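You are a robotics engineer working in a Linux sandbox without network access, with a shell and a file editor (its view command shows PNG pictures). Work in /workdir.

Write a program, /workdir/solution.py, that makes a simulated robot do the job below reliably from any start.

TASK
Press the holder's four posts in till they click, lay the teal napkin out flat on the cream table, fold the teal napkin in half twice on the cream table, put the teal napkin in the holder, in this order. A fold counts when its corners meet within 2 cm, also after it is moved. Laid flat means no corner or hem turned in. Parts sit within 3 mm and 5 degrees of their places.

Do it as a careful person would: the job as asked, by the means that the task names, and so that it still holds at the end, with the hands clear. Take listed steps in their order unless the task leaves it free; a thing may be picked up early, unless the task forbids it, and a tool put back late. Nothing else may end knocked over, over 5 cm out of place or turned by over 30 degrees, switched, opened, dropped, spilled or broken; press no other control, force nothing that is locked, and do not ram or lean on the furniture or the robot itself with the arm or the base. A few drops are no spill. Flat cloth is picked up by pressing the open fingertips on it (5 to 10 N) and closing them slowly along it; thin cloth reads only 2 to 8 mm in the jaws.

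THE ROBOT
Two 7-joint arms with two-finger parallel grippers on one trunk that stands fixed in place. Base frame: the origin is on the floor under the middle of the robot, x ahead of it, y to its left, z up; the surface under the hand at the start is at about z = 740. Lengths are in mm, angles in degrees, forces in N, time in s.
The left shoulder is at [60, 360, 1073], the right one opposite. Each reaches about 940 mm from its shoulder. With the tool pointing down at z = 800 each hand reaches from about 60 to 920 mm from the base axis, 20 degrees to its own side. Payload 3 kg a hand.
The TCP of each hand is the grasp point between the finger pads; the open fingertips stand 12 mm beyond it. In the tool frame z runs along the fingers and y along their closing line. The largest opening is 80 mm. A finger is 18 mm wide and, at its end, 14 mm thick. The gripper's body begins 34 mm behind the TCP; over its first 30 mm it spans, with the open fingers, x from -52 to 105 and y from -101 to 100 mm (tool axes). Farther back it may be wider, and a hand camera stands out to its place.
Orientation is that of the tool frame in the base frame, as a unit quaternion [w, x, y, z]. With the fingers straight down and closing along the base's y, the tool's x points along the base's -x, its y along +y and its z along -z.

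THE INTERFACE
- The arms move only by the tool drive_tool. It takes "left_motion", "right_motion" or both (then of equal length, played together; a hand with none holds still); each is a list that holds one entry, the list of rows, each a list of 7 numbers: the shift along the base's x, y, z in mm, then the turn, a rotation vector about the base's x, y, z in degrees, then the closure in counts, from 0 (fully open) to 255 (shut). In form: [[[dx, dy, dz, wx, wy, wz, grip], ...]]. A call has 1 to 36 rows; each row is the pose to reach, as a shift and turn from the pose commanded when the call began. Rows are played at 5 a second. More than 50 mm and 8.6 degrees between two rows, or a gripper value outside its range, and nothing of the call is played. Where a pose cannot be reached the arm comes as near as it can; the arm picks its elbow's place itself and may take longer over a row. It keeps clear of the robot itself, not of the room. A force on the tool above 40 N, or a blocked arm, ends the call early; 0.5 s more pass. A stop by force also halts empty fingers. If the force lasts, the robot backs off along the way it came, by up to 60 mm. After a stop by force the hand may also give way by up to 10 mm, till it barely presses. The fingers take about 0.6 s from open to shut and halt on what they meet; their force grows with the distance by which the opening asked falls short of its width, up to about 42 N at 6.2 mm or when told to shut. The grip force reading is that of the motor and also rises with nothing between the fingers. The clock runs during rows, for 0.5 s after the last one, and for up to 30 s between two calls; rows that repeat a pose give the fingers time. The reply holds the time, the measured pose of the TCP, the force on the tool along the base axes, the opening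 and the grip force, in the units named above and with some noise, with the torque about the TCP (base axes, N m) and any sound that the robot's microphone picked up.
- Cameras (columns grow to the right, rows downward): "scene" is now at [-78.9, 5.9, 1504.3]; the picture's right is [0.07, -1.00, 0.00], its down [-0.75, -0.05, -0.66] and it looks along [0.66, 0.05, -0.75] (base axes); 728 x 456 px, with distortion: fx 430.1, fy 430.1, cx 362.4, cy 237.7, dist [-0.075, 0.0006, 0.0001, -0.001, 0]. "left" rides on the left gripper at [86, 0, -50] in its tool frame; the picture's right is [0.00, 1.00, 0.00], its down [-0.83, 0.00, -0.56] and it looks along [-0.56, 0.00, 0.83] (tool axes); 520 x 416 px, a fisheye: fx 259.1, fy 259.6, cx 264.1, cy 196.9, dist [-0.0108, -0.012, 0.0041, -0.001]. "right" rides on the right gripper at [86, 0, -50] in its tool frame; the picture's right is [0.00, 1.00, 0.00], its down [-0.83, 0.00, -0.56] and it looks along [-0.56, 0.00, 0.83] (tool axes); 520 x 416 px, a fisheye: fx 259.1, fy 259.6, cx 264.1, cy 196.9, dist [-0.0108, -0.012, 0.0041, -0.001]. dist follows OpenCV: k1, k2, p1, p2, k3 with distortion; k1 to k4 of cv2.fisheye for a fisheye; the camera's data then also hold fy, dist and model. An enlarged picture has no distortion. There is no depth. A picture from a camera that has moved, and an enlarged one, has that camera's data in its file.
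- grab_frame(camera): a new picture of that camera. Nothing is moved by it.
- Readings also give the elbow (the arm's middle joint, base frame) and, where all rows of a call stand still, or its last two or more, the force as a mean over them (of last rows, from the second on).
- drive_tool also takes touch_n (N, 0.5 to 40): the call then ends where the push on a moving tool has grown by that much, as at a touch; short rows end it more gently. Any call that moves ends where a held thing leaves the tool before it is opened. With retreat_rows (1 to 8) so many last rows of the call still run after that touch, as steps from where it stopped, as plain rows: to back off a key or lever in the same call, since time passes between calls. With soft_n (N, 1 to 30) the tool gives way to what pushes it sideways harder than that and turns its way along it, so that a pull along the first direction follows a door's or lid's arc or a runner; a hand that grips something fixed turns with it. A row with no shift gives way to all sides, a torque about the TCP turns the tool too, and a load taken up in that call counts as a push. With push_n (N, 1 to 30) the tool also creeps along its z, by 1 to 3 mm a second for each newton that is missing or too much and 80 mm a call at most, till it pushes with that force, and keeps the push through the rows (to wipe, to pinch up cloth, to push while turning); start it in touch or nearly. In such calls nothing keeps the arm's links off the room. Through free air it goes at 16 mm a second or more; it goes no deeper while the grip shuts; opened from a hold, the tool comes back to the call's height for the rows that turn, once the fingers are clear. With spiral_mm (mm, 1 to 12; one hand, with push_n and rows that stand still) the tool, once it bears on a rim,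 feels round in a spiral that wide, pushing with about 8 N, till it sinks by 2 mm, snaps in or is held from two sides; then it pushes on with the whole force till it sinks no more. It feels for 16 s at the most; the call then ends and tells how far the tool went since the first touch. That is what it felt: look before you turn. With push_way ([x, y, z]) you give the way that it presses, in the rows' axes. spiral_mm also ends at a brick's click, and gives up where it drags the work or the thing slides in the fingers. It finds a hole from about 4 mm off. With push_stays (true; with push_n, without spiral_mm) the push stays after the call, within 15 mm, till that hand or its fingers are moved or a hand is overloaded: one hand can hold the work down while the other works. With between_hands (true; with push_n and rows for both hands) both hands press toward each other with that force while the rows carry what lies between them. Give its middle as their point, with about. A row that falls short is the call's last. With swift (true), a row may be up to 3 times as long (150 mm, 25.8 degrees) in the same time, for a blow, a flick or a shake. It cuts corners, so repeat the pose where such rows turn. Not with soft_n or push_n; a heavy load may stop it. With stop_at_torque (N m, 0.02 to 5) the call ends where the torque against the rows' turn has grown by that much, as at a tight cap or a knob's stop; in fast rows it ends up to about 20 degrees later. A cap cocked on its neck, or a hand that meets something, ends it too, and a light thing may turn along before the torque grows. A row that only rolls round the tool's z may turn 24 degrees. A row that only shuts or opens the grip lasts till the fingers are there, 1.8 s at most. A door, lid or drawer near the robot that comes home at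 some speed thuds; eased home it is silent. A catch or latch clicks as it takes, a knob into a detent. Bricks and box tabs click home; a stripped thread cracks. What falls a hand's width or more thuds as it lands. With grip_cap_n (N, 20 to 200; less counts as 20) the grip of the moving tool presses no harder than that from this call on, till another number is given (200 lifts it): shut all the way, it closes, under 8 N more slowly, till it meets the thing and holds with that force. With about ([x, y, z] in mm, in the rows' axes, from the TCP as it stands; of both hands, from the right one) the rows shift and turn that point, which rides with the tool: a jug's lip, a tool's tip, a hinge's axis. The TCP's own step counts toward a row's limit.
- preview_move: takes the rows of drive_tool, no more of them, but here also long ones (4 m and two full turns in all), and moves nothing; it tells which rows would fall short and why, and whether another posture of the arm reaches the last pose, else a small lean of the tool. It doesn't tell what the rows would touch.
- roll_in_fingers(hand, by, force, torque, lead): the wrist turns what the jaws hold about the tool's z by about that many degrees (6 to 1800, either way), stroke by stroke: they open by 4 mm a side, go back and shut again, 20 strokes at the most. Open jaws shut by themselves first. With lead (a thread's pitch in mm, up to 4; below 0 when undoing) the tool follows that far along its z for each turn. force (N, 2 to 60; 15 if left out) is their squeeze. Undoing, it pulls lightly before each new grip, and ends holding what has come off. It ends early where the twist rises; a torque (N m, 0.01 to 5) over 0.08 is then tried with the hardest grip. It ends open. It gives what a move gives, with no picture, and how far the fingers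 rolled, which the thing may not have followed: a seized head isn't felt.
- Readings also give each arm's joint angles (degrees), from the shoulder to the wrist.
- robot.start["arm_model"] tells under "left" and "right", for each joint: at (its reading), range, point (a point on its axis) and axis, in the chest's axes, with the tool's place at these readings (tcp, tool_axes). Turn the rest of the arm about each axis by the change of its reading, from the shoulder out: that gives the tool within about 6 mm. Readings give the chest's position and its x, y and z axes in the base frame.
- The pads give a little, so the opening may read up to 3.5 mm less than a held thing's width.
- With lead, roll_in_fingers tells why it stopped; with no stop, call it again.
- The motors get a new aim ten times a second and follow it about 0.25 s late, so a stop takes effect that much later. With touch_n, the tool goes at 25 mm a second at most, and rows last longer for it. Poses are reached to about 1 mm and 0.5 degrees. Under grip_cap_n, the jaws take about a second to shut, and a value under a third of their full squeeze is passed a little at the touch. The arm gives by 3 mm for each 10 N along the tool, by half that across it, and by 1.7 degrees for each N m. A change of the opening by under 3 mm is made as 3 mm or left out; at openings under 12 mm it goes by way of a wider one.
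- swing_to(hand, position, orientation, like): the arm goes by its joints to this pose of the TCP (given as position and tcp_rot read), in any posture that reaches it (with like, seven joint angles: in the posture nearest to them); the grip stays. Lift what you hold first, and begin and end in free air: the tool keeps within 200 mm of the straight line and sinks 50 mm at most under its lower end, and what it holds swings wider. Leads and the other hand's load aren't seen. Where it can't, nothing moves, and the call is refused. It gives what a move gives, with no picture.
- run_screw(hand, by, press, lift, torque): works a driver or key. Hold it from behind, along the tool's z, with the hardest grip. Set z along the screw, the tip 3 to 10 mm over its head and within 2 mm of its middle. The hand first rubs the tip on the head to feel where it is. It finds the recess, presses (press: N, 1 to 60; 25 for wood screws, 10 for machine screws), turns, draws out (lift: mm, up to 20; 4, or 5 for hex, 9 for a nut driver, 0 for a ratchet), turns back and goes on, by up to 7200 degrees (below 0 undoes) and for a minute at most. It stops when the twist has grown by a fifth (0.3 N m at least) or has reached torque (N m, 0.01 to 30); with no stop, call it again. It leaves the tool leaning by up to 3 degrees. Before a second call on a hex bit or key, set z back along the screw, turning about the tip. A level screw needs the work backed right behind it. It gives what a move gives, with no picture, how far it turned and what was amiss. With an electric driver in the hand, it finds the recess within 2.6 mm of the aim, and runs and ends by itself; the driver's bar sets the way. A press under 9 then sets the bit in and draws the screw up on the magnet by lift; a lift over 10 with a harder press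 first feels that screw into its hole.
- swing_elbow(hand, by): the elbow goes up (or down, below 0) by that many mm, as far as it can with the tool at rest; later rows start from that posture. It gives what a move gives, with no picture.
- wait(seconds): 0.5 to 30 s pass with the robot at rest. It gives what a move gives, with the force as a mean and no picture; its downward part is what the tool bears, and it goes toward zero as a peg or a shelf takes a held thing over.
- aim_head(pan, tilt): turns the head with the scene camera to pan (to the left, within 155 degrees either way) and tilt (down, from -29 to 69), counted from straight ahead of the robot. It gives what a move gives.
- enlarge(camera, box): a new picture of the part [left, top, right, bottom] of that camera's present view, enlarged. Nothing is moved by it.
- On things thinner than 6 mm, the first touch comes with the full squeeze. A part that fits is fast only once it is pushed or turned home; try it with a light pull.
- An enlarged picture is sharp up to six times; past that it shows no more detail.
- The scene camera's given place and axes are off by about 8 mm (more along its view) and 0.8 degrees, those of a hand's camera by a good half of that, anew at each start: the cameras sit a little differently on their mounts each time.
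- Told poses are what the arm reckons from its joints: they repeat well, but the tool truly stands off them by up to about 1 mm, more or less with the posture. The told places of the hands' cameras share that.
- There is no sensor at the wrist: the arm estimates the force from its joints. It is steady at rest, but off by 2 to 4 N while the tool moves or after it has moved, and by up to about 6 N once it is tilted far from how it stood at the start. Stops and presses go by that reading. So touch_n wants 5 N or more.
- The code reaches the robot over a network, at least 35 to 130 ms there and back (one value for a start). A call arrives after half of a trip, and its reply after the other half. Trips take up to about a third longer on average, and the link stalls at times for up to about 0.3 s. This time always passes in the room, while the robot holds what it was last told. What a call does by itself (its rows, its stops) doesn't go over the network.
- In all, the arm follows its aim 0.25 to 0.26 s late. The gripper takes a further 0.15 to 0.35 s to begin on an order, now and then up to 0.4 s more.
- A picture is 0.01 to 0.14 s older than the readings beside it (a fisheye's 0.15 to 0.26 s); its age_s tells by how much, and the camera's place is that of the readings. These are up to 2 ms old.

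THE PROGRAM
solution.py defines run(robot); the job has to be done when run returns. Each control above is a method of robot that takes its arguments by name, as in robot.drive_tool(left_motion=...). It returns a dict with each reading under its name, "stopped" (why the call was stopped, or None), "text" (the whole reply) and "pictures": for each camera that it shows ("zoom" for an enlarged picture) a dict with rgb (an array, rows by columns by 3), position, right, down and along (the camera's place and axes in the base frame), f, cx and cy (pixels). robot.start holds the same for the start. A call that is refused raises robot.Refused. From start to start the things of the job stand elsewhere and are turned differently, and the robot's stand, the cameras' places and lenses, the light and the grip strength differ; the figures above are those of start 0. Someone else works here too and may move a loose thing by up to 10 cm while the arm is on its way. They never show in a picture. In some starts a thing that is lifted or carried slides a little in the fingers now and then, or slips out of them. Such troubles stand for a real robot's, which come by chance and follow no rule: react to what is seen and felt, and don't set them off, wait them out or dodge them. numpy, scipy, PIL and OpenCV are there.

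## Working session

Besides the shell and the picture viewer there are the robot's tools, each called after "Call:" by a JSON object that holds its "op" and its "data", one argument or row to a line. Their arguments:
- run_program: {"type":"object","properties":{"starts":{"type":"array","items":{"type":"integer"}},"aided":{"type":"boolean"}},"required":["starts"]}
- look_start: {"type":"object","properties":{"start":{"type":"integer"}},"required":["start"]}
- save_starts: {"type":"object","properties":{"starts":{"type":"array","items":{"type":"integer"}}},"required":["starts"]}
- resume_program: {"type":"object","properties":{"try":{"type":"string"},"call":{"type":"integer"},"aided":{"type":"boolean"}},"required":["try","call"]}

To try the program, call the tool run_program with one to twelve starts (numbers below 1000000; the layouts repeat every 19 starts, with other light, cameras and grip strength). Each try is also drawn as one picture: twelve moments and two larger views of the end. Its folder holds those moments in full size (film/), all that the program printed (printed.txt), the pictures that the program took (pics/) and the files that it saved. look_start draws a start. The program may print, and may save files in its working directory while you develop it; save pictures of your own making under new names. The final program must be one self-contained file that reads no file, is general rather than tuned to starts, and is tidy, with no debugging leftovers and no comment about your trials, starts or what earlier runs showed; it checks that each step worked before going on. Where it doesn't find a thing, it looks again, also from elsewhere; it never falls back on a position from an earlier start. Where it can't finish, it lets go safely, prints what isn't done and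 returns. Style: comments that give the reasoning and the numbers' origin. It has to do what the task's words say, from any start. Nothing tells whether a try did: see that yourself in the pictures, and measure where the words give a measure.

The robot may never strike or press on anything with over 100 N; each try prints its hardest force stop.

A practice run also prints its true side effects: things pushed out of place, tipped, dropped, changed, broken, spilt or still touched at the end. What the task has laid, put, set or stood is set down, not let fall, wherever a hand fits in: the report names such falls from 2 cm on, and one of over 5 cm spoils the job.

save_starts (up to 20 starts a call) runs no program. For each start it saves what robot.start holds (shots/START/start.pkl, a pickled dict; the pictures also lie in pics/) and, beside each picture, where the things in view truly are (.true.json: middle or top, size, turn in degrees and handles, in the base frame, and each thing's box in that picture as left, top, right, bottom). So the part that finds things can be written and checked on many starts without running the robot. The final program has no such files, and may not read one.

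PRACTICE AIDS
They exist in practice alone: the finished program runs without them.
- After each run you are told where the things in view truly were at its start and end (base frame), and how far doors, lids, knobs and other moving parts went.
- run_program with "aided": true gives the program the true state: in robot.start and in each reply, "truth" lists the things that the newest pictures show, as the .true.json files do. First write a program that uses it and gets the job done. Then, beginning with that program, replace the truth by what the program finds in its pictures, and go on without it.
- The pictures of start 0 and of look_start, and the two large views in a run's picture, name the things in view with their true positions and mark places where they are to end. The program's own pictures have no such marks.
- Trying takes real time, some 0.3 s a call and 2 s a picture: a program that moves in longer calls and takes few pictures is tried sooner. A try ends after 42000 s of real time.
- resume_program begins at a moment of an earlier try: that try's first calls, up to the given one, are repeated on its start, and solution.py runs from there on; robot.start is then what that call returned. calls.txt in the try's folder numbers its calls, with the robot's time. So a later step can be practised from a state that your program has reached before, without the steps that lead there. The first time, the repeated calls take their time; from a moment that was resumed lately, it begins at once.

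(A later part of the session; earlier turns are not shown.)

```bash
cd /workdir; cat src/b_vision.py
```

```text
# ---- The things, as measured on them ----
TABLE_SIZE = (690.0, 990.0)
COUNTER_GAP = 20.0      # walls touch the table's left and far edges; a higher counter stands so far off the right one
HOLDER_SIDE, HOLDER_Z = 270.0, 758.0
HOLES = 121.0 * np.array([[1, 0], [0, 1], [-1, 0], [0, -1]])   # one in the middle of each side
HOLE_RADIUS = 7.3
BLOCK_SIZE, BLOCK_Z = (200.0, 40.0), 758.0
SEATS = np.array([[-75.0, 0], [-25, 0], [25, 0], [75, 0]])     # the posts' places in the block
POST_RADIUS, POST_LENGTH, POST_FOOT_Z = 7.0, 69.0, 744.0       # block and holder take 14 mm of it
BALL_RADIUS = 7.6                                              # a post ends in a ball at its top
POST_SEEN = 0.35                                               # posts score 0.5 to 0.8, bare table under 0.2
# The cameras' mount errors by the description: degrees, then mm, most along the view.
MOUNT_SPREAD = {camera: share * np.array([0.8, 0.8, 0.8, 8.0, 8.0, 20.0])
                for camera, share in (("scene", 1.0), ("left", 0.6), ("right", 0.6))}


# ---- Finding the rigid things ----

def tints(view, cream=np.zeros(3), blur=0.7):
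    """Log red/green, log green/blue and log brightness, each less the table's own value.

    Ratios hardly change in shadow, and taking the table as zero removes a camera's
    colour cast. In the first, teal is under -0.3, beech near 0.17, the holder near 0.35.
    """
    logs = np.log(cv2.GaussianBlur(view.rgb.astype(np.float32), (0, 0), blur) + 4.0)
    out = np.dstack([logs[..., 0] - logs[..., 1], logs[..., 1] - logs[..., 2], logs[..., 1]])
    return (out - cream).astype(np.float32)


def seen(view, points, margin=4):
    """Which points fall into the picture; a hand camera's own fingers and dark rim are left out."""
    uv = view.project(points)
    inside = np.all((uv > margin) & (uv < view.size - margin), axis=-1)
    if view.picture.get("model") == "fisheye":
        xy = (uv - view.middle) / view.focal
        # The fingertips begin 0.25 rad under the axis; the lens is dark beyond 1.05 rad.
        inside &= (xy[..., 1] < 0.24) & (np.linalg.norm(xy, axis=-1) < 1.0)
    return inside


def cream_of(view, area):
    """The table's tints in this camera: it fills most of that area, so the median is its own."""
    chart = Chart(np.mean(area, 0), 500.0, 8.0)
    grid = chart.grid(TABLE_Z)
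    return np.median(view.sample(grid, tints(view))[chart.mask(area) & seen(view, grid)], axis=0)


def best_rectangle(chart, score, size, angles, rim=0.0):
    """The pose at which a rectangle covers the most score, and its mean score there.

    With a rim, the score in a band that wide round it counts against it.
    """
    best = (-np.inf, None)
    half = math.ceil((math.hypot(*size) / 2 + 1.5 * rim) / chart.step) * chart.step
    stencil = Chart((0, 0), half, chart.step)
    for angle in angles:
        inner = stencil.mask(placed(rectangle(*size), (0, 0, angle)))
        band = stencil.mask(placed(rectangle(size[0] + 2 * rim, size[1] + 2 * rim), (0, 0, angle))) & ~inner
        kernel = inner / inner.sum() - band / max(band.sum(), 1)
        fit = cv2.filter2D(score.astype(np.float32), -1, kernel.astype(np.float32), borderType=cv2.BORDER_CONSTANT)
        _, value, _, cell = cv2.minMaxLoc(fit)
        if value > best[0]:
            best = (value, np.array([*chart.places(cell), angle]))
    return best[1], best[0]


def find_table(view, cream):
    chart = Chart((680.0, 50.0), np.array([560.0, 680.0]), 4.0)
    t = view.sample(chart.grid(TABLE_Z), tints(view, cream, 1.2))
    # The walls are yellower by 0.3, the counter is bluer by 0.12, the table's front is darker.
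    top = (np.abs(t[..., 0]) < 0.06) & (t[..., 1] > -0.075) & (t[..., 1] < 0.12) & (t[..., 2] > -0.3)
    pose, share = best_rectangle(chart, top, TABLE_SIZE, np.arange(-8.0, 8.1, 1.0))
    return pose if share > 0.5 else None


def box_edges(view, feature, pose, size, top_z, reach, light=None):
    """Points (place, side) of a flat box's outline, where the feature falls off outward."""
    corners = placed(rectangle(*size), pose)
    steps = np.arange(-reach, reach + 0.01, 0.25)
    found = []
    for side in range(4):
        a, b = corners[side], corners[(side + 1) % 4]
        out = -left_of(unit(b - a))
        # Where the camera sees the side face, the outline is that face's lower edge. A dark face runs
        # into its shadow there, so with `light` given the step from the top to the face is taken.
        slant = (view.eye[:2] - a) @ out / (view.eye[2] - top_z)
        image, z = (light, top_z) if light is not None and slant > 0.2 else (feature, TABLE_Z if slant > 0 else top_z)
        count = int(dist(a, b) / 4)
        feet = a + np.linspace(0.08, 0.92, count)[:, None] * (b - a)
        lines = feet[:, None] + steps[:, None] * out
        lines = np.dstack([lines, np.full(lines.shape[:2], z)])
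        fall = -ndimage.gaussian_filter1d(view.sample(lines, image), 3.0, order=1, mode="nearest")
        fall = ndimage.uniform_filter1d(fall, 3, axis=0)
        for row, i in enumerate(fall.argmax(1)):
            if 0 < i < len(steps) - 1 and fall[row, i] > 0.012 and seen(view, lines[row, i]):
                found.append((lines[row, i, :2], side))
    return found


def fit_box(view, feature, pose, size, top_z, reaches, slack, light=None):
    """A flat box's pose from its outline, and how many points of each side lie within `slack` of it."""
    for reach in reaches:
        edges = box_edges(view, feature, pose, size, top_z, reach, light)
        if len(edges) < 30:
            return pose, np.zeros(4, int)
        points, sides = np.array([e[0] for e in edges]), np.array([e[1] for e in edges])
        halves = np.where(sides % 2 == 0, size[1], size[0]) / 2

        def misfit(q):
            outward = np.array([heading(q[2] - 90 + 90 * s) for s in range(4)])[sides]
            return np.sum((points - q[:2]) * outward, axis=1) - halves

        pose = optimize.least_squares(misfit, pose, loss="soft_l1", f_scale=slack / 2).x
        fit = optimize.least_squares(misfit, pose, loss="cauchy", f_scale=slack / 2)
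        pose = fit.x
    return pose, np.bincount(sides[np.abs(fit.fun) < slack], minlength=4)


def find_holder(view, cream, table, loaded=False):
    """The holder's pose, or None. Glare gives parts of it the table's tint, so its outline decides.

    With `loaded`, the napkin may cover half of it.
    """
    chart = Chart(table, np.array([370.0, 520.0]), 3.0)
    grid = chart.grid(HOLDER_Z - 5)
    t = tints(view, cream)
    wood = np.clip(np.minimum(t[..., 0] / 0.2, 0.2 - t[..., 2] / 0.4), 0, 1) + loaded * 0.5 * (t[..., 0] < -0.15)
    score = view.sample(grid, wood.astype(np.float32)) * (seen(view, grid) & chart.mask(placed(rectangle(*TABLE_SIZE), table)))
    pose, share = best_rectangle(chart, score, (HOLDER_SIDE,) * 2, np.arange(-45.0, 45.0, 2.0), 20.0)
    if share < 0.3:
        return None
    outline = np.clip((t[..., 0] - 0.6 * t[..., 2]) / 0.5, 0, 1) * (t[..., 0] > -0.1)
    pose, counts = fit_box(view, outline, pose, (HOLDER_SIDE,) * 2, HOLDER_Z, (28.0, 12.0, 8.0), 4.0, t[..., 2])
    log("   holder", pose, round(share, 2), counts)  # DEV
    return pose if min(counts[0] + counts[2], counts[1] + counts[3]) >= 20 else None


def find_hole(view, guess, reach):
    """The middle of the dark hole within `reach` of a guess, or None."""
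    if not seen(view, at(guess, HOLDER_Z), 12):
        return None
    chart = Chart(guess, reach + 15.0, 0.5)
    light = np.log(view.sample(chart.grid(HOLDER_Z)).astype(np.float32).mean(2) + 6.0)
    radius = np.hypot(*(np.indices((51, 51)) - 25)) * chart.step
    disc, ring = radius < HOLE_RADIUS - 1, (radius > HOLE_RADIUS + 1.5) & (radius < 12.5)
    contrast = cv2.filter2D(light, -1, (ring / ring.sum() - disc / disc.sum()).astype(np.float32))
    contrast[np.linalg.norm(chart.grid(0)[..., :2] - guess[:2], axis=-1) > reach] = 0
    _, value, _, cell = cv2.minMaxLoc(contrast)
    if value < 0.25:
        return None
    # The rim is where it gets lighter outward; a circle through it is not misled by a shiny bottom.
    spokes = np.array([heading(a) for a in range(0, 360, 12)])
    steps = np.arange(3.0, 11.6, 0.25)
    rays = chart.places(cell) + spokes[:, None] * steps[:, None]
    profile = view.sample(np.dstack([rays, np.full(rays.shape[:2], HOLDER_Z)]), view.rgb.astype(np.float32)).mean(2)
    rim = rays[np.arange(len(spokes)), ndimage.gaussian_filter1d(profile, 3.0, order=1, mode="nearest").argmax(1)]
    fit = optimize.least_squares(lambda c: np.linalg.norm(rim - c[:2], axis=1) - c[2],
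                                 [*chart.places(cell), HOLE_RADIUS], loss="cauchy", f_scale=0.4)
    return fit.x[:2] if abs(fit.x[2] - HOLE_RADIUS) < 1.3 and np.median(np.abs(fit.fun)) < 0.7 else None


def holes_in(view, holder):
    """{number: place} of the holes that this view shows; nothing unless three or more form the holder's pattern."""
    found = {k: find_hole(view, guess, 15.0) for k, guess in enumerate(placed(HOLES, holder))}
    found = {k: place for k, place in found.items() if place is not None}
    if len(found) < 3:
        return {}
    # As complex numbers the places are shift + turn * pattern; a camera's error changes the scale a little.
    pattern = np.c_[np.ones(len(found)), HOLES[list(found)] @ [1, 1j]]
    places = np.array(list(found.values())) @ [1, 1j]
    misfit = pattern @ np.linalg.lstsq(pattern, places, rcond=None)[0] - places
    return found if np.abs(misfit).max() < 2.5 else {}


def fit_mounts(sightings, holder):
    """The cameras' mount errors and the holder's pose from (camera, picture, hole, pixel) sightings."""
    cameras = sorted({s[0] for s in sightings})

    def misfit(x):
        holes = placed(HOLES, x[:3])
        errors = {c: x[3 + 6 * i:9 + 6 * i] for i, c in enumerate(cameras)}
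        # The told poses are good to about 0.7 mm, which weighs the holes against the spreads.
        out = [(View(picture, errors[c]).on_level(pixel, HOLDER_Z)[0] - holes[k]) / 0.7
               for c, picture, k, pixel in sightings]
        return np.concatenate(out + [errors[c] / MOUNT_SPREAD[c] for c in cameras])

    fit = optimize.least_squares(misfit, np.r_[holder, np.zeros(6 * len(cameras))], loss="soft_l1", f_scale=2.0)
    log("   mounts", {c: fit.x[3 + 6 * i:9 + 6 * i] for i, c in enumerate(cameras)}, "rms", round(0.7 * np.sqrt(np.mean(fit.fun[:2 * len(sightings)] ** 2)), 2), "n", len(sightings), "holder", fit.x[:3])  # DEV
    return {c: fit.x[3 + 6 * i:9 + 6 * i] for i, c in enumerate(cameras)}, fit.x[:3]


def post_contrast(view, colours, feet, axes, sunk=0.0):
    """How well posts with these feet and axes (n by 3) fit the picture, `sunk` deep in a hole.

    One score each for the two sides, the ball and the foot: beech inside, another colour outside.
    """
    def units(v):
        return v / np.linalg.norm(v, axis=-1, keepdims=True)

    sight = units(feet + POST_LENGTH / 2 * axes - view.eye)
    across = units(np.cross(axes, sight))
    over = np.cross(sight, across)
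    rim = np.cross(axes, across) * np.where(np.sum(axes * sight, 1, keepdims=True) < 0, 1, -1)
    arc = np.array([heading(a) for a in np.linspace(20, 160, 10)])
    # Each mark: its place along the axis, across it, over it and on the foot's rim; its way out across and over.
    marks = np.array([(t, side * POST_RADIUS, 0, 0, side, 0) for side in (-1, 1) for t in np.linspace(sunk + 2, 52, 10)]
                     + [(POST_LENGTH - BALL_RADIUS, BALL_RADIUS * c, BALL_RADIUS * s, 0, c, s) for c, s in arc]
                     + [(sunk, POST_RADIUS * c, 0, POST_RADIUS * s, 0.5 * c, -1) for c, s in arc])
    places = feet[:, None] + marks[:, :4] @ np.stack([axes, across, over, rim], 1)
    outward = units(marks[:, 4:] @ np.stack([across, over], 1))
    inside, outside = (view.sample(places + s * outward, colours) for s in (-1.2, 1.2))
    step = np.linalg.norm((inside - outside) * [3, 3, 1], axis=-1)
    step = step / (step + 0.5) * np.clip(inside[..., 0] / 0.1, 0, 1) * seen(view, places)
    return step.reshape(-1, 4, 10).mean(2)


def find_upright_post(view, cream, guess, foot_z, reach):
    """The place of the upright post that fits best within `reach` of a guess, and its score."""
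    colours, sunk = tints(view, cream), HOLDER_Z - foot_z if foot_z > TABLE_Z else 0.0
    place, best = np.asarray(guess[:2], float), []
    # The last word is the foot's: the camera's mount was measured at that distance, not at the ball's.
    for half, step, parts in ((reach, 1.0, [0, 1, 2, 3]), (3.0, 0.25, [0, 1, 3])):
        feet = Chart(place, half, step).grid(foot_z).reshape(-1, 3)
        score = post_contrast(view, colours, feet, np.tile(UP, (len(feet), 1)), sunk)[:, parts].prod(1)
        place = feet[score.argmax(), :2]
        best.append(score.max() ** (1 / len(parts)))
    log("   post", place, "score", np.round(best, 2).tolist())  # DEV
    return place, best[0]


def yellowness(colours):
    """How much yellower than the table a colour is for its brightness: lit beech 0.15 to 0.25, all else under 0."""
    return colours[..., 1] + 0.55 * np.minimum(colours[..., 2], 0)


def find_lying_post(view, cream, guess, level):
    """The pose (middle, angle from foot to ball) of the post lying near a guessed one, and its score."""
    colours, pose = tints(view, cream), guess
    for half, step, turns in ((18.0, 1.5, range(-12, 13, 4)), (2.0, 0.5, range(-3, 4))):
        middles = Chart(pose, half, step).grid(level + POST_RADIUS).reshape(-1, 3)
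        angles = [pose[2] + turn + flip for turn in turns for flip in (0, 180)]
        axes = [np.tile(at(heading(angle), 0), (len(middles), 1)) for angle in angles]
        score = np.array([post_contrast(view, colours, middles - POST_LENGTH / 2 * a, a).prod(1) for a in axes])
        i, k = np.unravel_index(score.argmax(), score.shape)
        pose = np.r_[middles[k, :2], angles[i]]
    strip = placed(np.dstack(np.meshgrid(np.arange(-30, 30.1, 0.5), np.arange(-7, 7.1, 0.5))), pose)
    strip = view.sample(np.dstack([strip, np.full(strip.shape[:2], level + POST_RADIUS)]), colours)
    # The ball's end is the one with the neck, a crease 12 mm in from the end.
    crease = np.linalg.norm(ndimage.gaussian_filter(strip, (2, 2, 0), order=(0, 2, 0)).mean(0), axis=-1)
    if crease[9:27].max() > crease[-27:-9].max():
        pose[2] += 180
    log("   lying", pose, round(score.max() ** 0.25, 2), "crease", round(crease[9:27].max() * 1000, 1), round(crease[-27:-9].max() * 1000, 1), "yellow", round(float(np.median(yellowness(strip))), 2))  # DEV
    return pose, score.max() ** 0.25 * (np.median(yellowness(strip)) > 0.05)


def find_beech_bar(view, cream, table, known):
    """The pose of the post-sized patch of beech outside the known things (sets of points), or None."""
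    chart = Chart(table, np.array([350.0, 520.0]), 2.0)
    grid = chart.grid(TABLE_Z + 12)

    def shade(points):
        points = view.eye + (points - view.eye) * (grid[0, 0, 2] - view.eye[2]) / (points[:, 2:] - view.eye[2])
        return chart.mask(cv2.convexHull(points[:, :2].astype(np.float32))[:, 0])

    score = np.clip(yellowness(view.sample(grid, tints(view, cream))) / 0.1 - 0.3, 0, 1) * seen(view, grid)
    # The walls are coloured like beech, the counter is not; a post may lean on that.
    top = rectangle(TABLE_SIZE[0] - 14, TABLE_SIZE[1] - 14) - np.outer([1, 1, 0, 0], [0, 2 * COUNTER_GAP])
    score *= shade(np.c_[placed(top, table), np.full(4, TABLE_Z)])
    for points in known:
        score[ndimage.binary_dilation(shade(points), iterations=4)] = 0
    pose, share = best_rectangle(chart, score, (60.0, 12.0), np.arange(0.0, 180.0, 7.5), 12.0)
    log("   bar", pose, round(share, 2))  # DEV
    return pose if share > 0.3 else None


def beech_map(view, cream):
    """How like beech each pixel is, 0 to 1. Shadows on the table are tinted too, but darker for it."""
    t = tints(view, cream)
    return np.clip((t[..., 0] + 0.5 * t[..., 1] + 0.22 * np.minimum(t[..., 2], 0)) / 0.2, 0, 1) * (t[..., 0] < 0.42)


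def find_block(view, cream, table, holder):
    chart = Chart(table, np.array([360.0, 510.0]), 2.5)
    grid = chart.grid(BLOCK_Z - 6)
    free = chart.mask(placed(rectangle(TABLE_SIZE[0] - 8, TABLE_SIZE[1] - 8), table)) & seen(view, grid)
    free &= ~chart.mask(placed(rectangle(HOLDER_SIDE + 24, HOLDER_SIDE + 24), holder))
    score = view.sample(grid, beech_map(view, cream)) * free
    pose, share = best_rectangle(chart, score, BLOCK_SIZE, np.arange(-90.0, 90.0, 3.0), 14.0)
    return pose if share > 0.35 else None


def refine_block(view, cream, pose):
    """The block's pose from its outline in a close view, or None if the outline isn't there."""
    pose, counts = fit_box(view, beech_map(view, cream), pose, BLOCK_SIZE, BLOCK_Z, (12.0, 5.0, 3.0), 1.2)
    log("   block", pose, counts)  # DEV
    return pose if counts.sum() >= 35 and counts[1] + counts[3] >= 3 else None
```

```bash
cd /workdir; cat src/c_room.py
```

```text
# ---- The work place ----

PARK = {"left": Pose([430.0, 380.0, 1250.0]), "right": Pose([430.0, -330.0, 1250.0])}  # out of the head's view
PARK_JOINTS = (0, -33, 0, 124, 0, 89, 0)
HEAD_AIMS = ((8, 44), (20, 52), (-8, 52), (8, 36))     # the first takes in the whole table
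TRAVEL_Z = 890.0    # a carried post's foot then clears the other posts and the crumpled napkin (about 830)
POST_JAWS = 32.0    # leaves 9 mm a side round a post
HOLDER_GRIP_Z = 792.0   # the TCP at a seated post: the hand's body is then 13 mm over the others
# The hand's body with its camera, and the wrist above it (tool axes), from the robot's description.
HAND_BODY = np.array([[x, y, z] for x, y in ((-40, -101), (-52, 0), (-40, 101), (40, 101), (110, 25), (110, -25), (40, -101))
                      for z in (-34, -100)] + [[-55, 0, -200], [55, 0, -200], [0, 55, -200], [0, -55, -200]], float)
HAND_BOXES = [((-40, -101, -100), (40, 101, -34)), ((-52, -30, -100), (110, 30, -34))]    # the same as two boxes


class Room:
    """What is known of the table and the rigid things on it, and safe ways round them."""

    def __init__(self, robot):
        self.rig = Rig(robot)
        self.cream = {}
        self.table = self.holder = self.block = None
        self.seated = set()     # the holder's holes that have their posts
        self.in_block = []      # the block's seats that may hold a post
        self.lane = 0.0         # the y along which the napkin is worked
        self.home = None        # where the holder stood before it was slid anywhere

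    # -- moving --

    def wall_gap(self, pose):
        """How far the hand stays inside the table's edges at the walls, and 5 mm off the counter on its right."""
        own = own_places(pose.p + HAND_BODY @ pose.rot.T, self.table)
        return min(*(np.array(TABLE_SIZE) / 2 - own.max(0)), TABLE_SIZE[1] / 2 + COUNTER_GAP - 5 + own[:, 1].min())

    def leeway(self, pose, jaws):
        """How far hand and fingers stay from the standing posts and from the holder's and the block's rims.

        These all rise from the table, so where a pose is clear, the way straight down to it is clear too.
        """
        posts = [*placed(HOLES, self.holder)[list(self.seated)], *placed(SEATS, self.block)[list(set(self.in_block))]]
        balls = [(*post, z, BALL_RADIUS) for post in posts
                 for z in np.linspace(HOLDER_Z, POST_FOOT_Z + POST_LENGTH - BALL_RADIUS, 7)]
        # The rims count from 4 mm under their tops, so that fingers may stand on those.
        boxes = placed(rectangle(HOLDER_SIDE, HOLDER_SIDE), self.holder), placed(rectangle(*BLOCK_SIZE), self.block)
        rims = np.vstack([np.linspace(box, np.roll(box, 1, 0), 30).reshape(-1, 2) for box in boxes])
        balls = np.vstack(balls + [np.c_[rims, np.tile([HOLDER_Z - 4, 0.0], (len(rims), 1))]])
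        own = (balls[:, :3] - pose.p) @ pose.rot
        span = np.array([FINGER[0] / 2, jaws / 2 + FINGER[1] + 1])
        return min(np.min(np.linalg.norm(own - np.clip(own, low, high), axis=1) - balls[:, 3])
                   for low, high in HAND_BOXES + [(at(-span, -34), at(span, TIP))])

    def clear(self, hand, pose, jaws):
        """Whether a hand may stand there: within reach, its body off walls and table, and 3 mm off the rigid things."""
        return (reaches(hand, pose) and self.wall_gap(pose) > 0 and min(pose.p[2] + HAND_BODY @ pose.rot[2]) > TABLE_Z + 12
                and (pose.p[2] > TRAVEL_Z or self.leeway(pose, jaws) > 3))

    def pose_at(self, hand, p, prefer=None, turns=range(-180, 181, 5), tilts=(0,), spare=0.0):
        """A pose at p that reach and walls allow, turned and tilted as little as may be; or None."""
        prefer = bearing(hand, p) if prefer is None else prefer
        for tilt in tilts:
            poses = [tilted(p, prefer + turn, tilt) for turn in turns]
            poses = [pose for pose in poses if reaches(hand, pose, spare) and self.wall_gap(pose) > -10]
            if poses:
                return min(poses, key=lambda pose: abs(pose.yaw - prefer) - 4 * min(self.wall_gap(pose), 10))
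        return None

    def travel(self, hand, goal, height=TRAVEL_Z, **options):
        """Up, across and down to a pose. False if the hand was stopped or fell short."""
        start = self.rig.pose(hand)
        way = [goal]
        if goal.p[2] < height:
            way.insert(0, goal.at_height(height))
        if start.p[2] < height - 3:
            way.insert(0, start.at_height(height))
        if dist(start.p[:2], goal.p[:2]) < 25 and abs(start.yaw - goal.yaw) < 10:
            way = [goal]
        reply = self.rig.follow({hand: way}, **options)
        self.mind_elbow(hand)
        return not reply["stopped"] and dist(self.rig.pose(hand).p, goal.p) < 8

    def mind_elbow(self, hand):
        """Untwists the left arm when its elbow, some 70 mm thick, strays toward the wall."""
        if hand == "left" and self.rig.now["left_elbow"][1] > self.table[1] + TABLE_SIZE[1] / 2 - 115:
            pose, joints = self.rig.pose(hand), list(self.rig.now["left_joint angles"])
            joints[0], joints[2] = -bearing(hand, pose.p), 0.0
            self.rig.swing(hand, pose, joints)

    def park(self, hands=HANDS):
        """Takes the hands out of the head's view; by the joints, which also resets the elbows."""
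        away = {h: self.rig.pose(h) for h in hands if dist(self.rig.pose(h).p, PARK[h].p) > 10}
        # Such a swing may sink by 50 mm.
        low = {h: pose.at_height(TRAVEL_Z + 55) for h, pose in away.items() if pose.p[2] < TRAVEL_Z + 50}
        if low:
            self.rig.go(low)
        for hand in away:
            self.rig.swing(hand, PARK[hand], PARK_JOINTS)

    def settle(self, hand, goal):
        """Takes out the millimetre or two by which a long move ends off its goal."""
        for _ in range(3):
            if dist(self.rig.pose(hand).p, goal.p) > 0.5:
                self.rig.go({hand: goal}, rest=1)

    # -- looking --

    def look_from(self, aim):
        """The head's view with that pan and tilt."""
        if dist(self.rig.now["head pan, tilt"], aim) > 1:
            self.rig.note(self.rig.robot.aim_head(pan=aim[0], tilt=aim[1]))
        return self.look("scene")

    def look_closely(self, outline):
        """An enlarged view from the head of that outline on the table."""
        return self.rig.enlarge(self.look("scene"), [at(p, TABLE_Z) for p in outline])

    def look(self, camera):
        view = self.rig.look(camera)
        if camera not in self.cream:
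            # Before the table is found: the part ahead of the robot that any table it works at covers.
            area = (placed(rectangle(450, 750), (675, 75, 0)) if self.table is None
                    else placed(rectangle(*TABLE_SIZE), self.table))
            self.cream[camera] = cream_of(view, area)
        return view

    def find_things(self):
        """Table, holder and block from the head's camera, turning the head if one is missing."""
        for aim in HEAD_AIMS:
            view, cream = self.look_from(aim), self.cream["scene"]
            table = find_table(view, cream)
            holder = None if table is None else find_holder(view, cream, table)
            block = None if holder is None else find_block(view, cream, table, holder)
            if block is not None:
                self.table, self.holder, self.block = table, holder, block
                return view
        raise Trouble("the table, the holder or the posts' block was not found")

    def survey(self):
        """Finds the things, and the cameras' mount errors from the holder's holes seen from several sides."""
        self.park()
        scene = self.find_things()
        sightings = []

        def sight(camera, view):
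            holder = find_holder(view, self.cream[camera], self.table)
            if holder is not None:
                holder[2] = self.holder[2] + wrap(holder[2] - self.holder[2], 90)
                if dist(holder[:2], self.holder[:2]) < 60:
                    sightings.extend((camera, view.picture, k, view.project(at(place, HOLDER_Z)))
                                     for k, place in holes_in(view, holder).items())

        sight("scene", self.rig.enlarge(scene, [at(p, HOLDER_Z) for p in placed(rectangle(400, 400), self.holder)]))
        for hand in HANDS:
            away = heading(bearing(hand, self.holder))
            short = max(0.0, dist(self.holder[:2], SHOULDER[hand][:2]) - 720)
            spot = self.holder[:2] - away * short
            spot[1] = max(spot[1], self.table[1] - TABLE_SIZE[1] / 2 + 150)
            for turn, z in ((40, 950), (-35, 1000), (-115, 1000)):
                self.travel(hand, Pose(at(spot, z), angle_of(away) + turn * SIDE[hand], away * min(short / 8, 15)), rest=1)
                sight(hand, self.look(hand))
            self.park([hand])
        if min(sum(s[0] == camera for s in sightings) for camera in self.rig.mount) < 3:
            return False
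        mounts, holder = fit_mounts(sightings, self.holder)
        self.rig.mount.update(mounts)
        self.find_things()
        if dist(holder[:2], self.holder[:2]) < 8:
            self.holder = holder
        return True

    def refind_holder(self):
        """The holder's pose anew from the head, with its holes keeping their numbers."""
        self.park()
        for aim, loaded in itertools.product(HEAD_AIMS, (False, True)):
            holder = find_holder(self.look_from(aim), self.cream["scene"], self.table, loaded)
            if holder is not None:
                self.holder = np.r_[holder[:2], self.holder[2] + wrap(holder[2] - self.holder[2], 90)]
                return
        raise Trouble("the holder is no longer to be seen")

    def refind_block(self):
        """The block's pose anew from the head, unless the closer look before still agrees with that."""
        self.park()
        block = find_block(self.look_from(HEAD_AIMS[0]), self.cream["scene"], self.table, self.holder)
        if block is not None and dist(block[:2], self.block[:2]) > 18:
            self.block = np.r_[block[:2], self.block[2] + wrap(block[2] - self.block[2], 180)]

    def grip_post(self, hand, pose, foot_z):
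        """Shuts the jaws on the upright post near that pose, after a last look; False if it isn't there."""
        self.travel(hand, pose.at_height(foot_z + POST_LENGTH + 47), opening=POST_JAWS, rest=1)
        place, score = find_upright_post(self.look(hand), self.cream[hand], pose.p, foot_z, 16.0)
        if score < POST_SEEN:
            return False
        pose = Pose(at(place, pose.p[2]), pose.yaw, pose.lean)
        above = pose.at_height(foot_z + POST_LENGTH + TIP + 6)
        self.rig.go({hand: above})
        self.settle(hand, above)
        self.rig.go({hand: pose}, touch_n=8)
        if self.rig.pose(hand).p[2] < above.p[2] - 15:     # past the post's top, so it is between the fingers
            self.settle(hand, pose)
            self.rig.set_jaws([hand], 0.0, rows=2)
        log("  grip", hand, pose, "w", self.rig.width(hand), "t", self.rig.now["time_s"])  # DEV
        if not self.holds_post(hand):
            self.let_go_post(hand)
        return self.holds_post(hand)

    def holds_post(self, hand):
        return abs(self.rig.width(hand) - 2 * POST_RADIUS) < 3.0

    def let_go_post(self, hand):
        self.rig.set_jaws([hand], POST_JAWS, rows=3)
        self.rig.go({hand: self.rig.pose(hand).at_height(TRAVEL_Z)}, speed=150)

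    def slide_holder(self, goal, near=10.0, square=5.0):
        """Slides the holder by a seated post to within `near` mm and `square` degrees of a pose."""
        for _ in range(6 if len(self.seated) > 1 else 2):     # by one post it can hardly be turned
            self.refind_holder()
            self.home = self.holder if self.home is None else self.home
            log("  slide: holder", self.holder, "goal", goal, devtruth(self.rig, "napkin holder"), "t", self.rig.now["time_s"])  # DEV
            if dist(self.holder[:2], goal[:2]) < near and abs(self.holder[2] - goal[2]) < square:
                return True
            move = next(filter(None, (self.holder_move(hand, self.holder + part * (goal - self.holder))
                                      for part in (1.0, 0.5) for hand in HANDS[::-1])), None)
            if move is None:
                return False
            hand, start, end = move
            if self.grip_post(hand, start, POST_FOOT_Z):
                self.rig.go({hand: end}, speed=60)
                log("    slid", start, end, self.rig.force(hand), self.rig.now[hand + "_ft_torque"])  # DEV
                self.let_go_post(hand)
        return False

    def holder_move(self, hand, goal):
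        """(hand, pose at a post, pose at that post's goal), or None.

        A round post turns in the jaws under about 0.25 N m, so the one is taken about which the
        table's friction has the least moment: in line with the shift, or off it to suit the turn.
        """
        shift, turn = goal[:2] - self.holder[:2], goal[2] - self.holder[2]
        spin = 103.0 ** 2 * math.radians(turn)      # friction acts 103 mm from such a square's middle on average

        def moment(k):
            arms = [placed(HOLES[k], pose) - pose[:2] for pose in (self.holder, goal)]
            return max(abs(spin - left_of(arm) @ shift) for arm in arms)

        for k in sorted(self.seated, key=moment):
            here, there = (at(placed(HOLES[k], pose), HOLDER_GRIP_Z) for pose in (self.holder, goal))
            for swing in sorted(range(-100, 101, 10), key=abs):
                yaw = bearing(hand, here) + swing - turn / 2
                ends = Pose(here, yaw), Pose(there, yaw + turn)
                if all(reaches(hand, pose, 5.0) and self.wall_gap(pose) > 5 for pose in ends):
                    return (hand, *ends)
        return None

    def sight_block(self):
        """Takes the block's exact pose from close by, True if it could; if it has been moved, the head finds it again."""
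        for _ in range(3):
            spot = at(self.block, 915.0)
            spot[1] = min(spot[1], self.table[1] + TABLE_SIZE[1] / 2 - 115)
            spot[:2] = within_reach("left", spot, 750.0)
            along = wrap(self.block[2], 180)
            pose = self.pose_at("left", spot, along, tilts=(0, -15))
            if pose is not None and self.travel("left", pose, rest=1):
                view, cream = self.look("left"), self.cream["left"]
                rough = find_block(view, cream, self.table, self.holder)
                if rough is not None:
                    rough[2] = self.block[2] + wrap(rough[2] - self.block[2], 180)
                    exact = refine_block(view, cream, rough)
                    near = dist(rough[:2], self.block[:2]) < 40
                    self.block = rough if exact is None else exact
                    if exact is not None and near:
                        return True
                    continue
            self.refind_block()
        return False

    def level_at(self, p):
        """The height of what lies under a place: the holder's top or the table's."""
        outline = placed(rectangle(HOLDER_SIDE, HOLDER_SIDE), self.holder).astype(np.float32)
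        return HOLDER_Z if cv2.pointPolygonTest(outline, (float(p[0]), float(p[1])), False) > 0 else TABLE_Z

    def bare_table(self):
        """A chart, and its cells of table that bear neither the block nor the napkin."""
        chart, view = Chart(self.table, np.array([360.0, 510.0]), 5.0), self.look("scene")
        teal = view.sample(chart.grid(TABLE_Z + 1), tints(view, self.cream["scene"]))[..., 0] < -0.15
        return chart, (chart.mask(placed(rectangle(*TABLE_SIZE), self.table)) & ~(teal & seen(view, chart.grid(TABLE_Z)))
                       & ~chart.mask(placed(rectangle(*BLOCK_SIZE), self.block)))

    def open_spot(self, radius):
        """A place that both hands reach, with bare table for up to that radius round it."""
        chart, bare = self.bare_table()
        bare &= ~chart.mask(placed(rectangle(HOLDER_SIDE, HOLDER_SIDE), self.holder))
        space, places = ndimage.distance_transform_edt(bare) * chart.step, chart.grid(0)[..., :2]
        for hand in HANDS:
            span = np.linalg.norm(places - SHOULDER[hand][:2], axis=-1)
            space[(span > 740) | (span < 430)] = 0
        score = np.minimum(space, radius) - 0.02 * np.linalg.norm(places - self.holder[:2], axis=-1)
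        return places[np.unravel_index(score.argmax(), score.shape)]


def within_reach(hand, p, radius):
    """The level place nearest to p that lies within that radius of the hand's shoulder."""
    out = np.asarray(p[:2]) - SHOULDER[hand][:2]
    return SHOULDER[hand][:2] + unit(out) * min(np.linalg.norm(out), radius)
```

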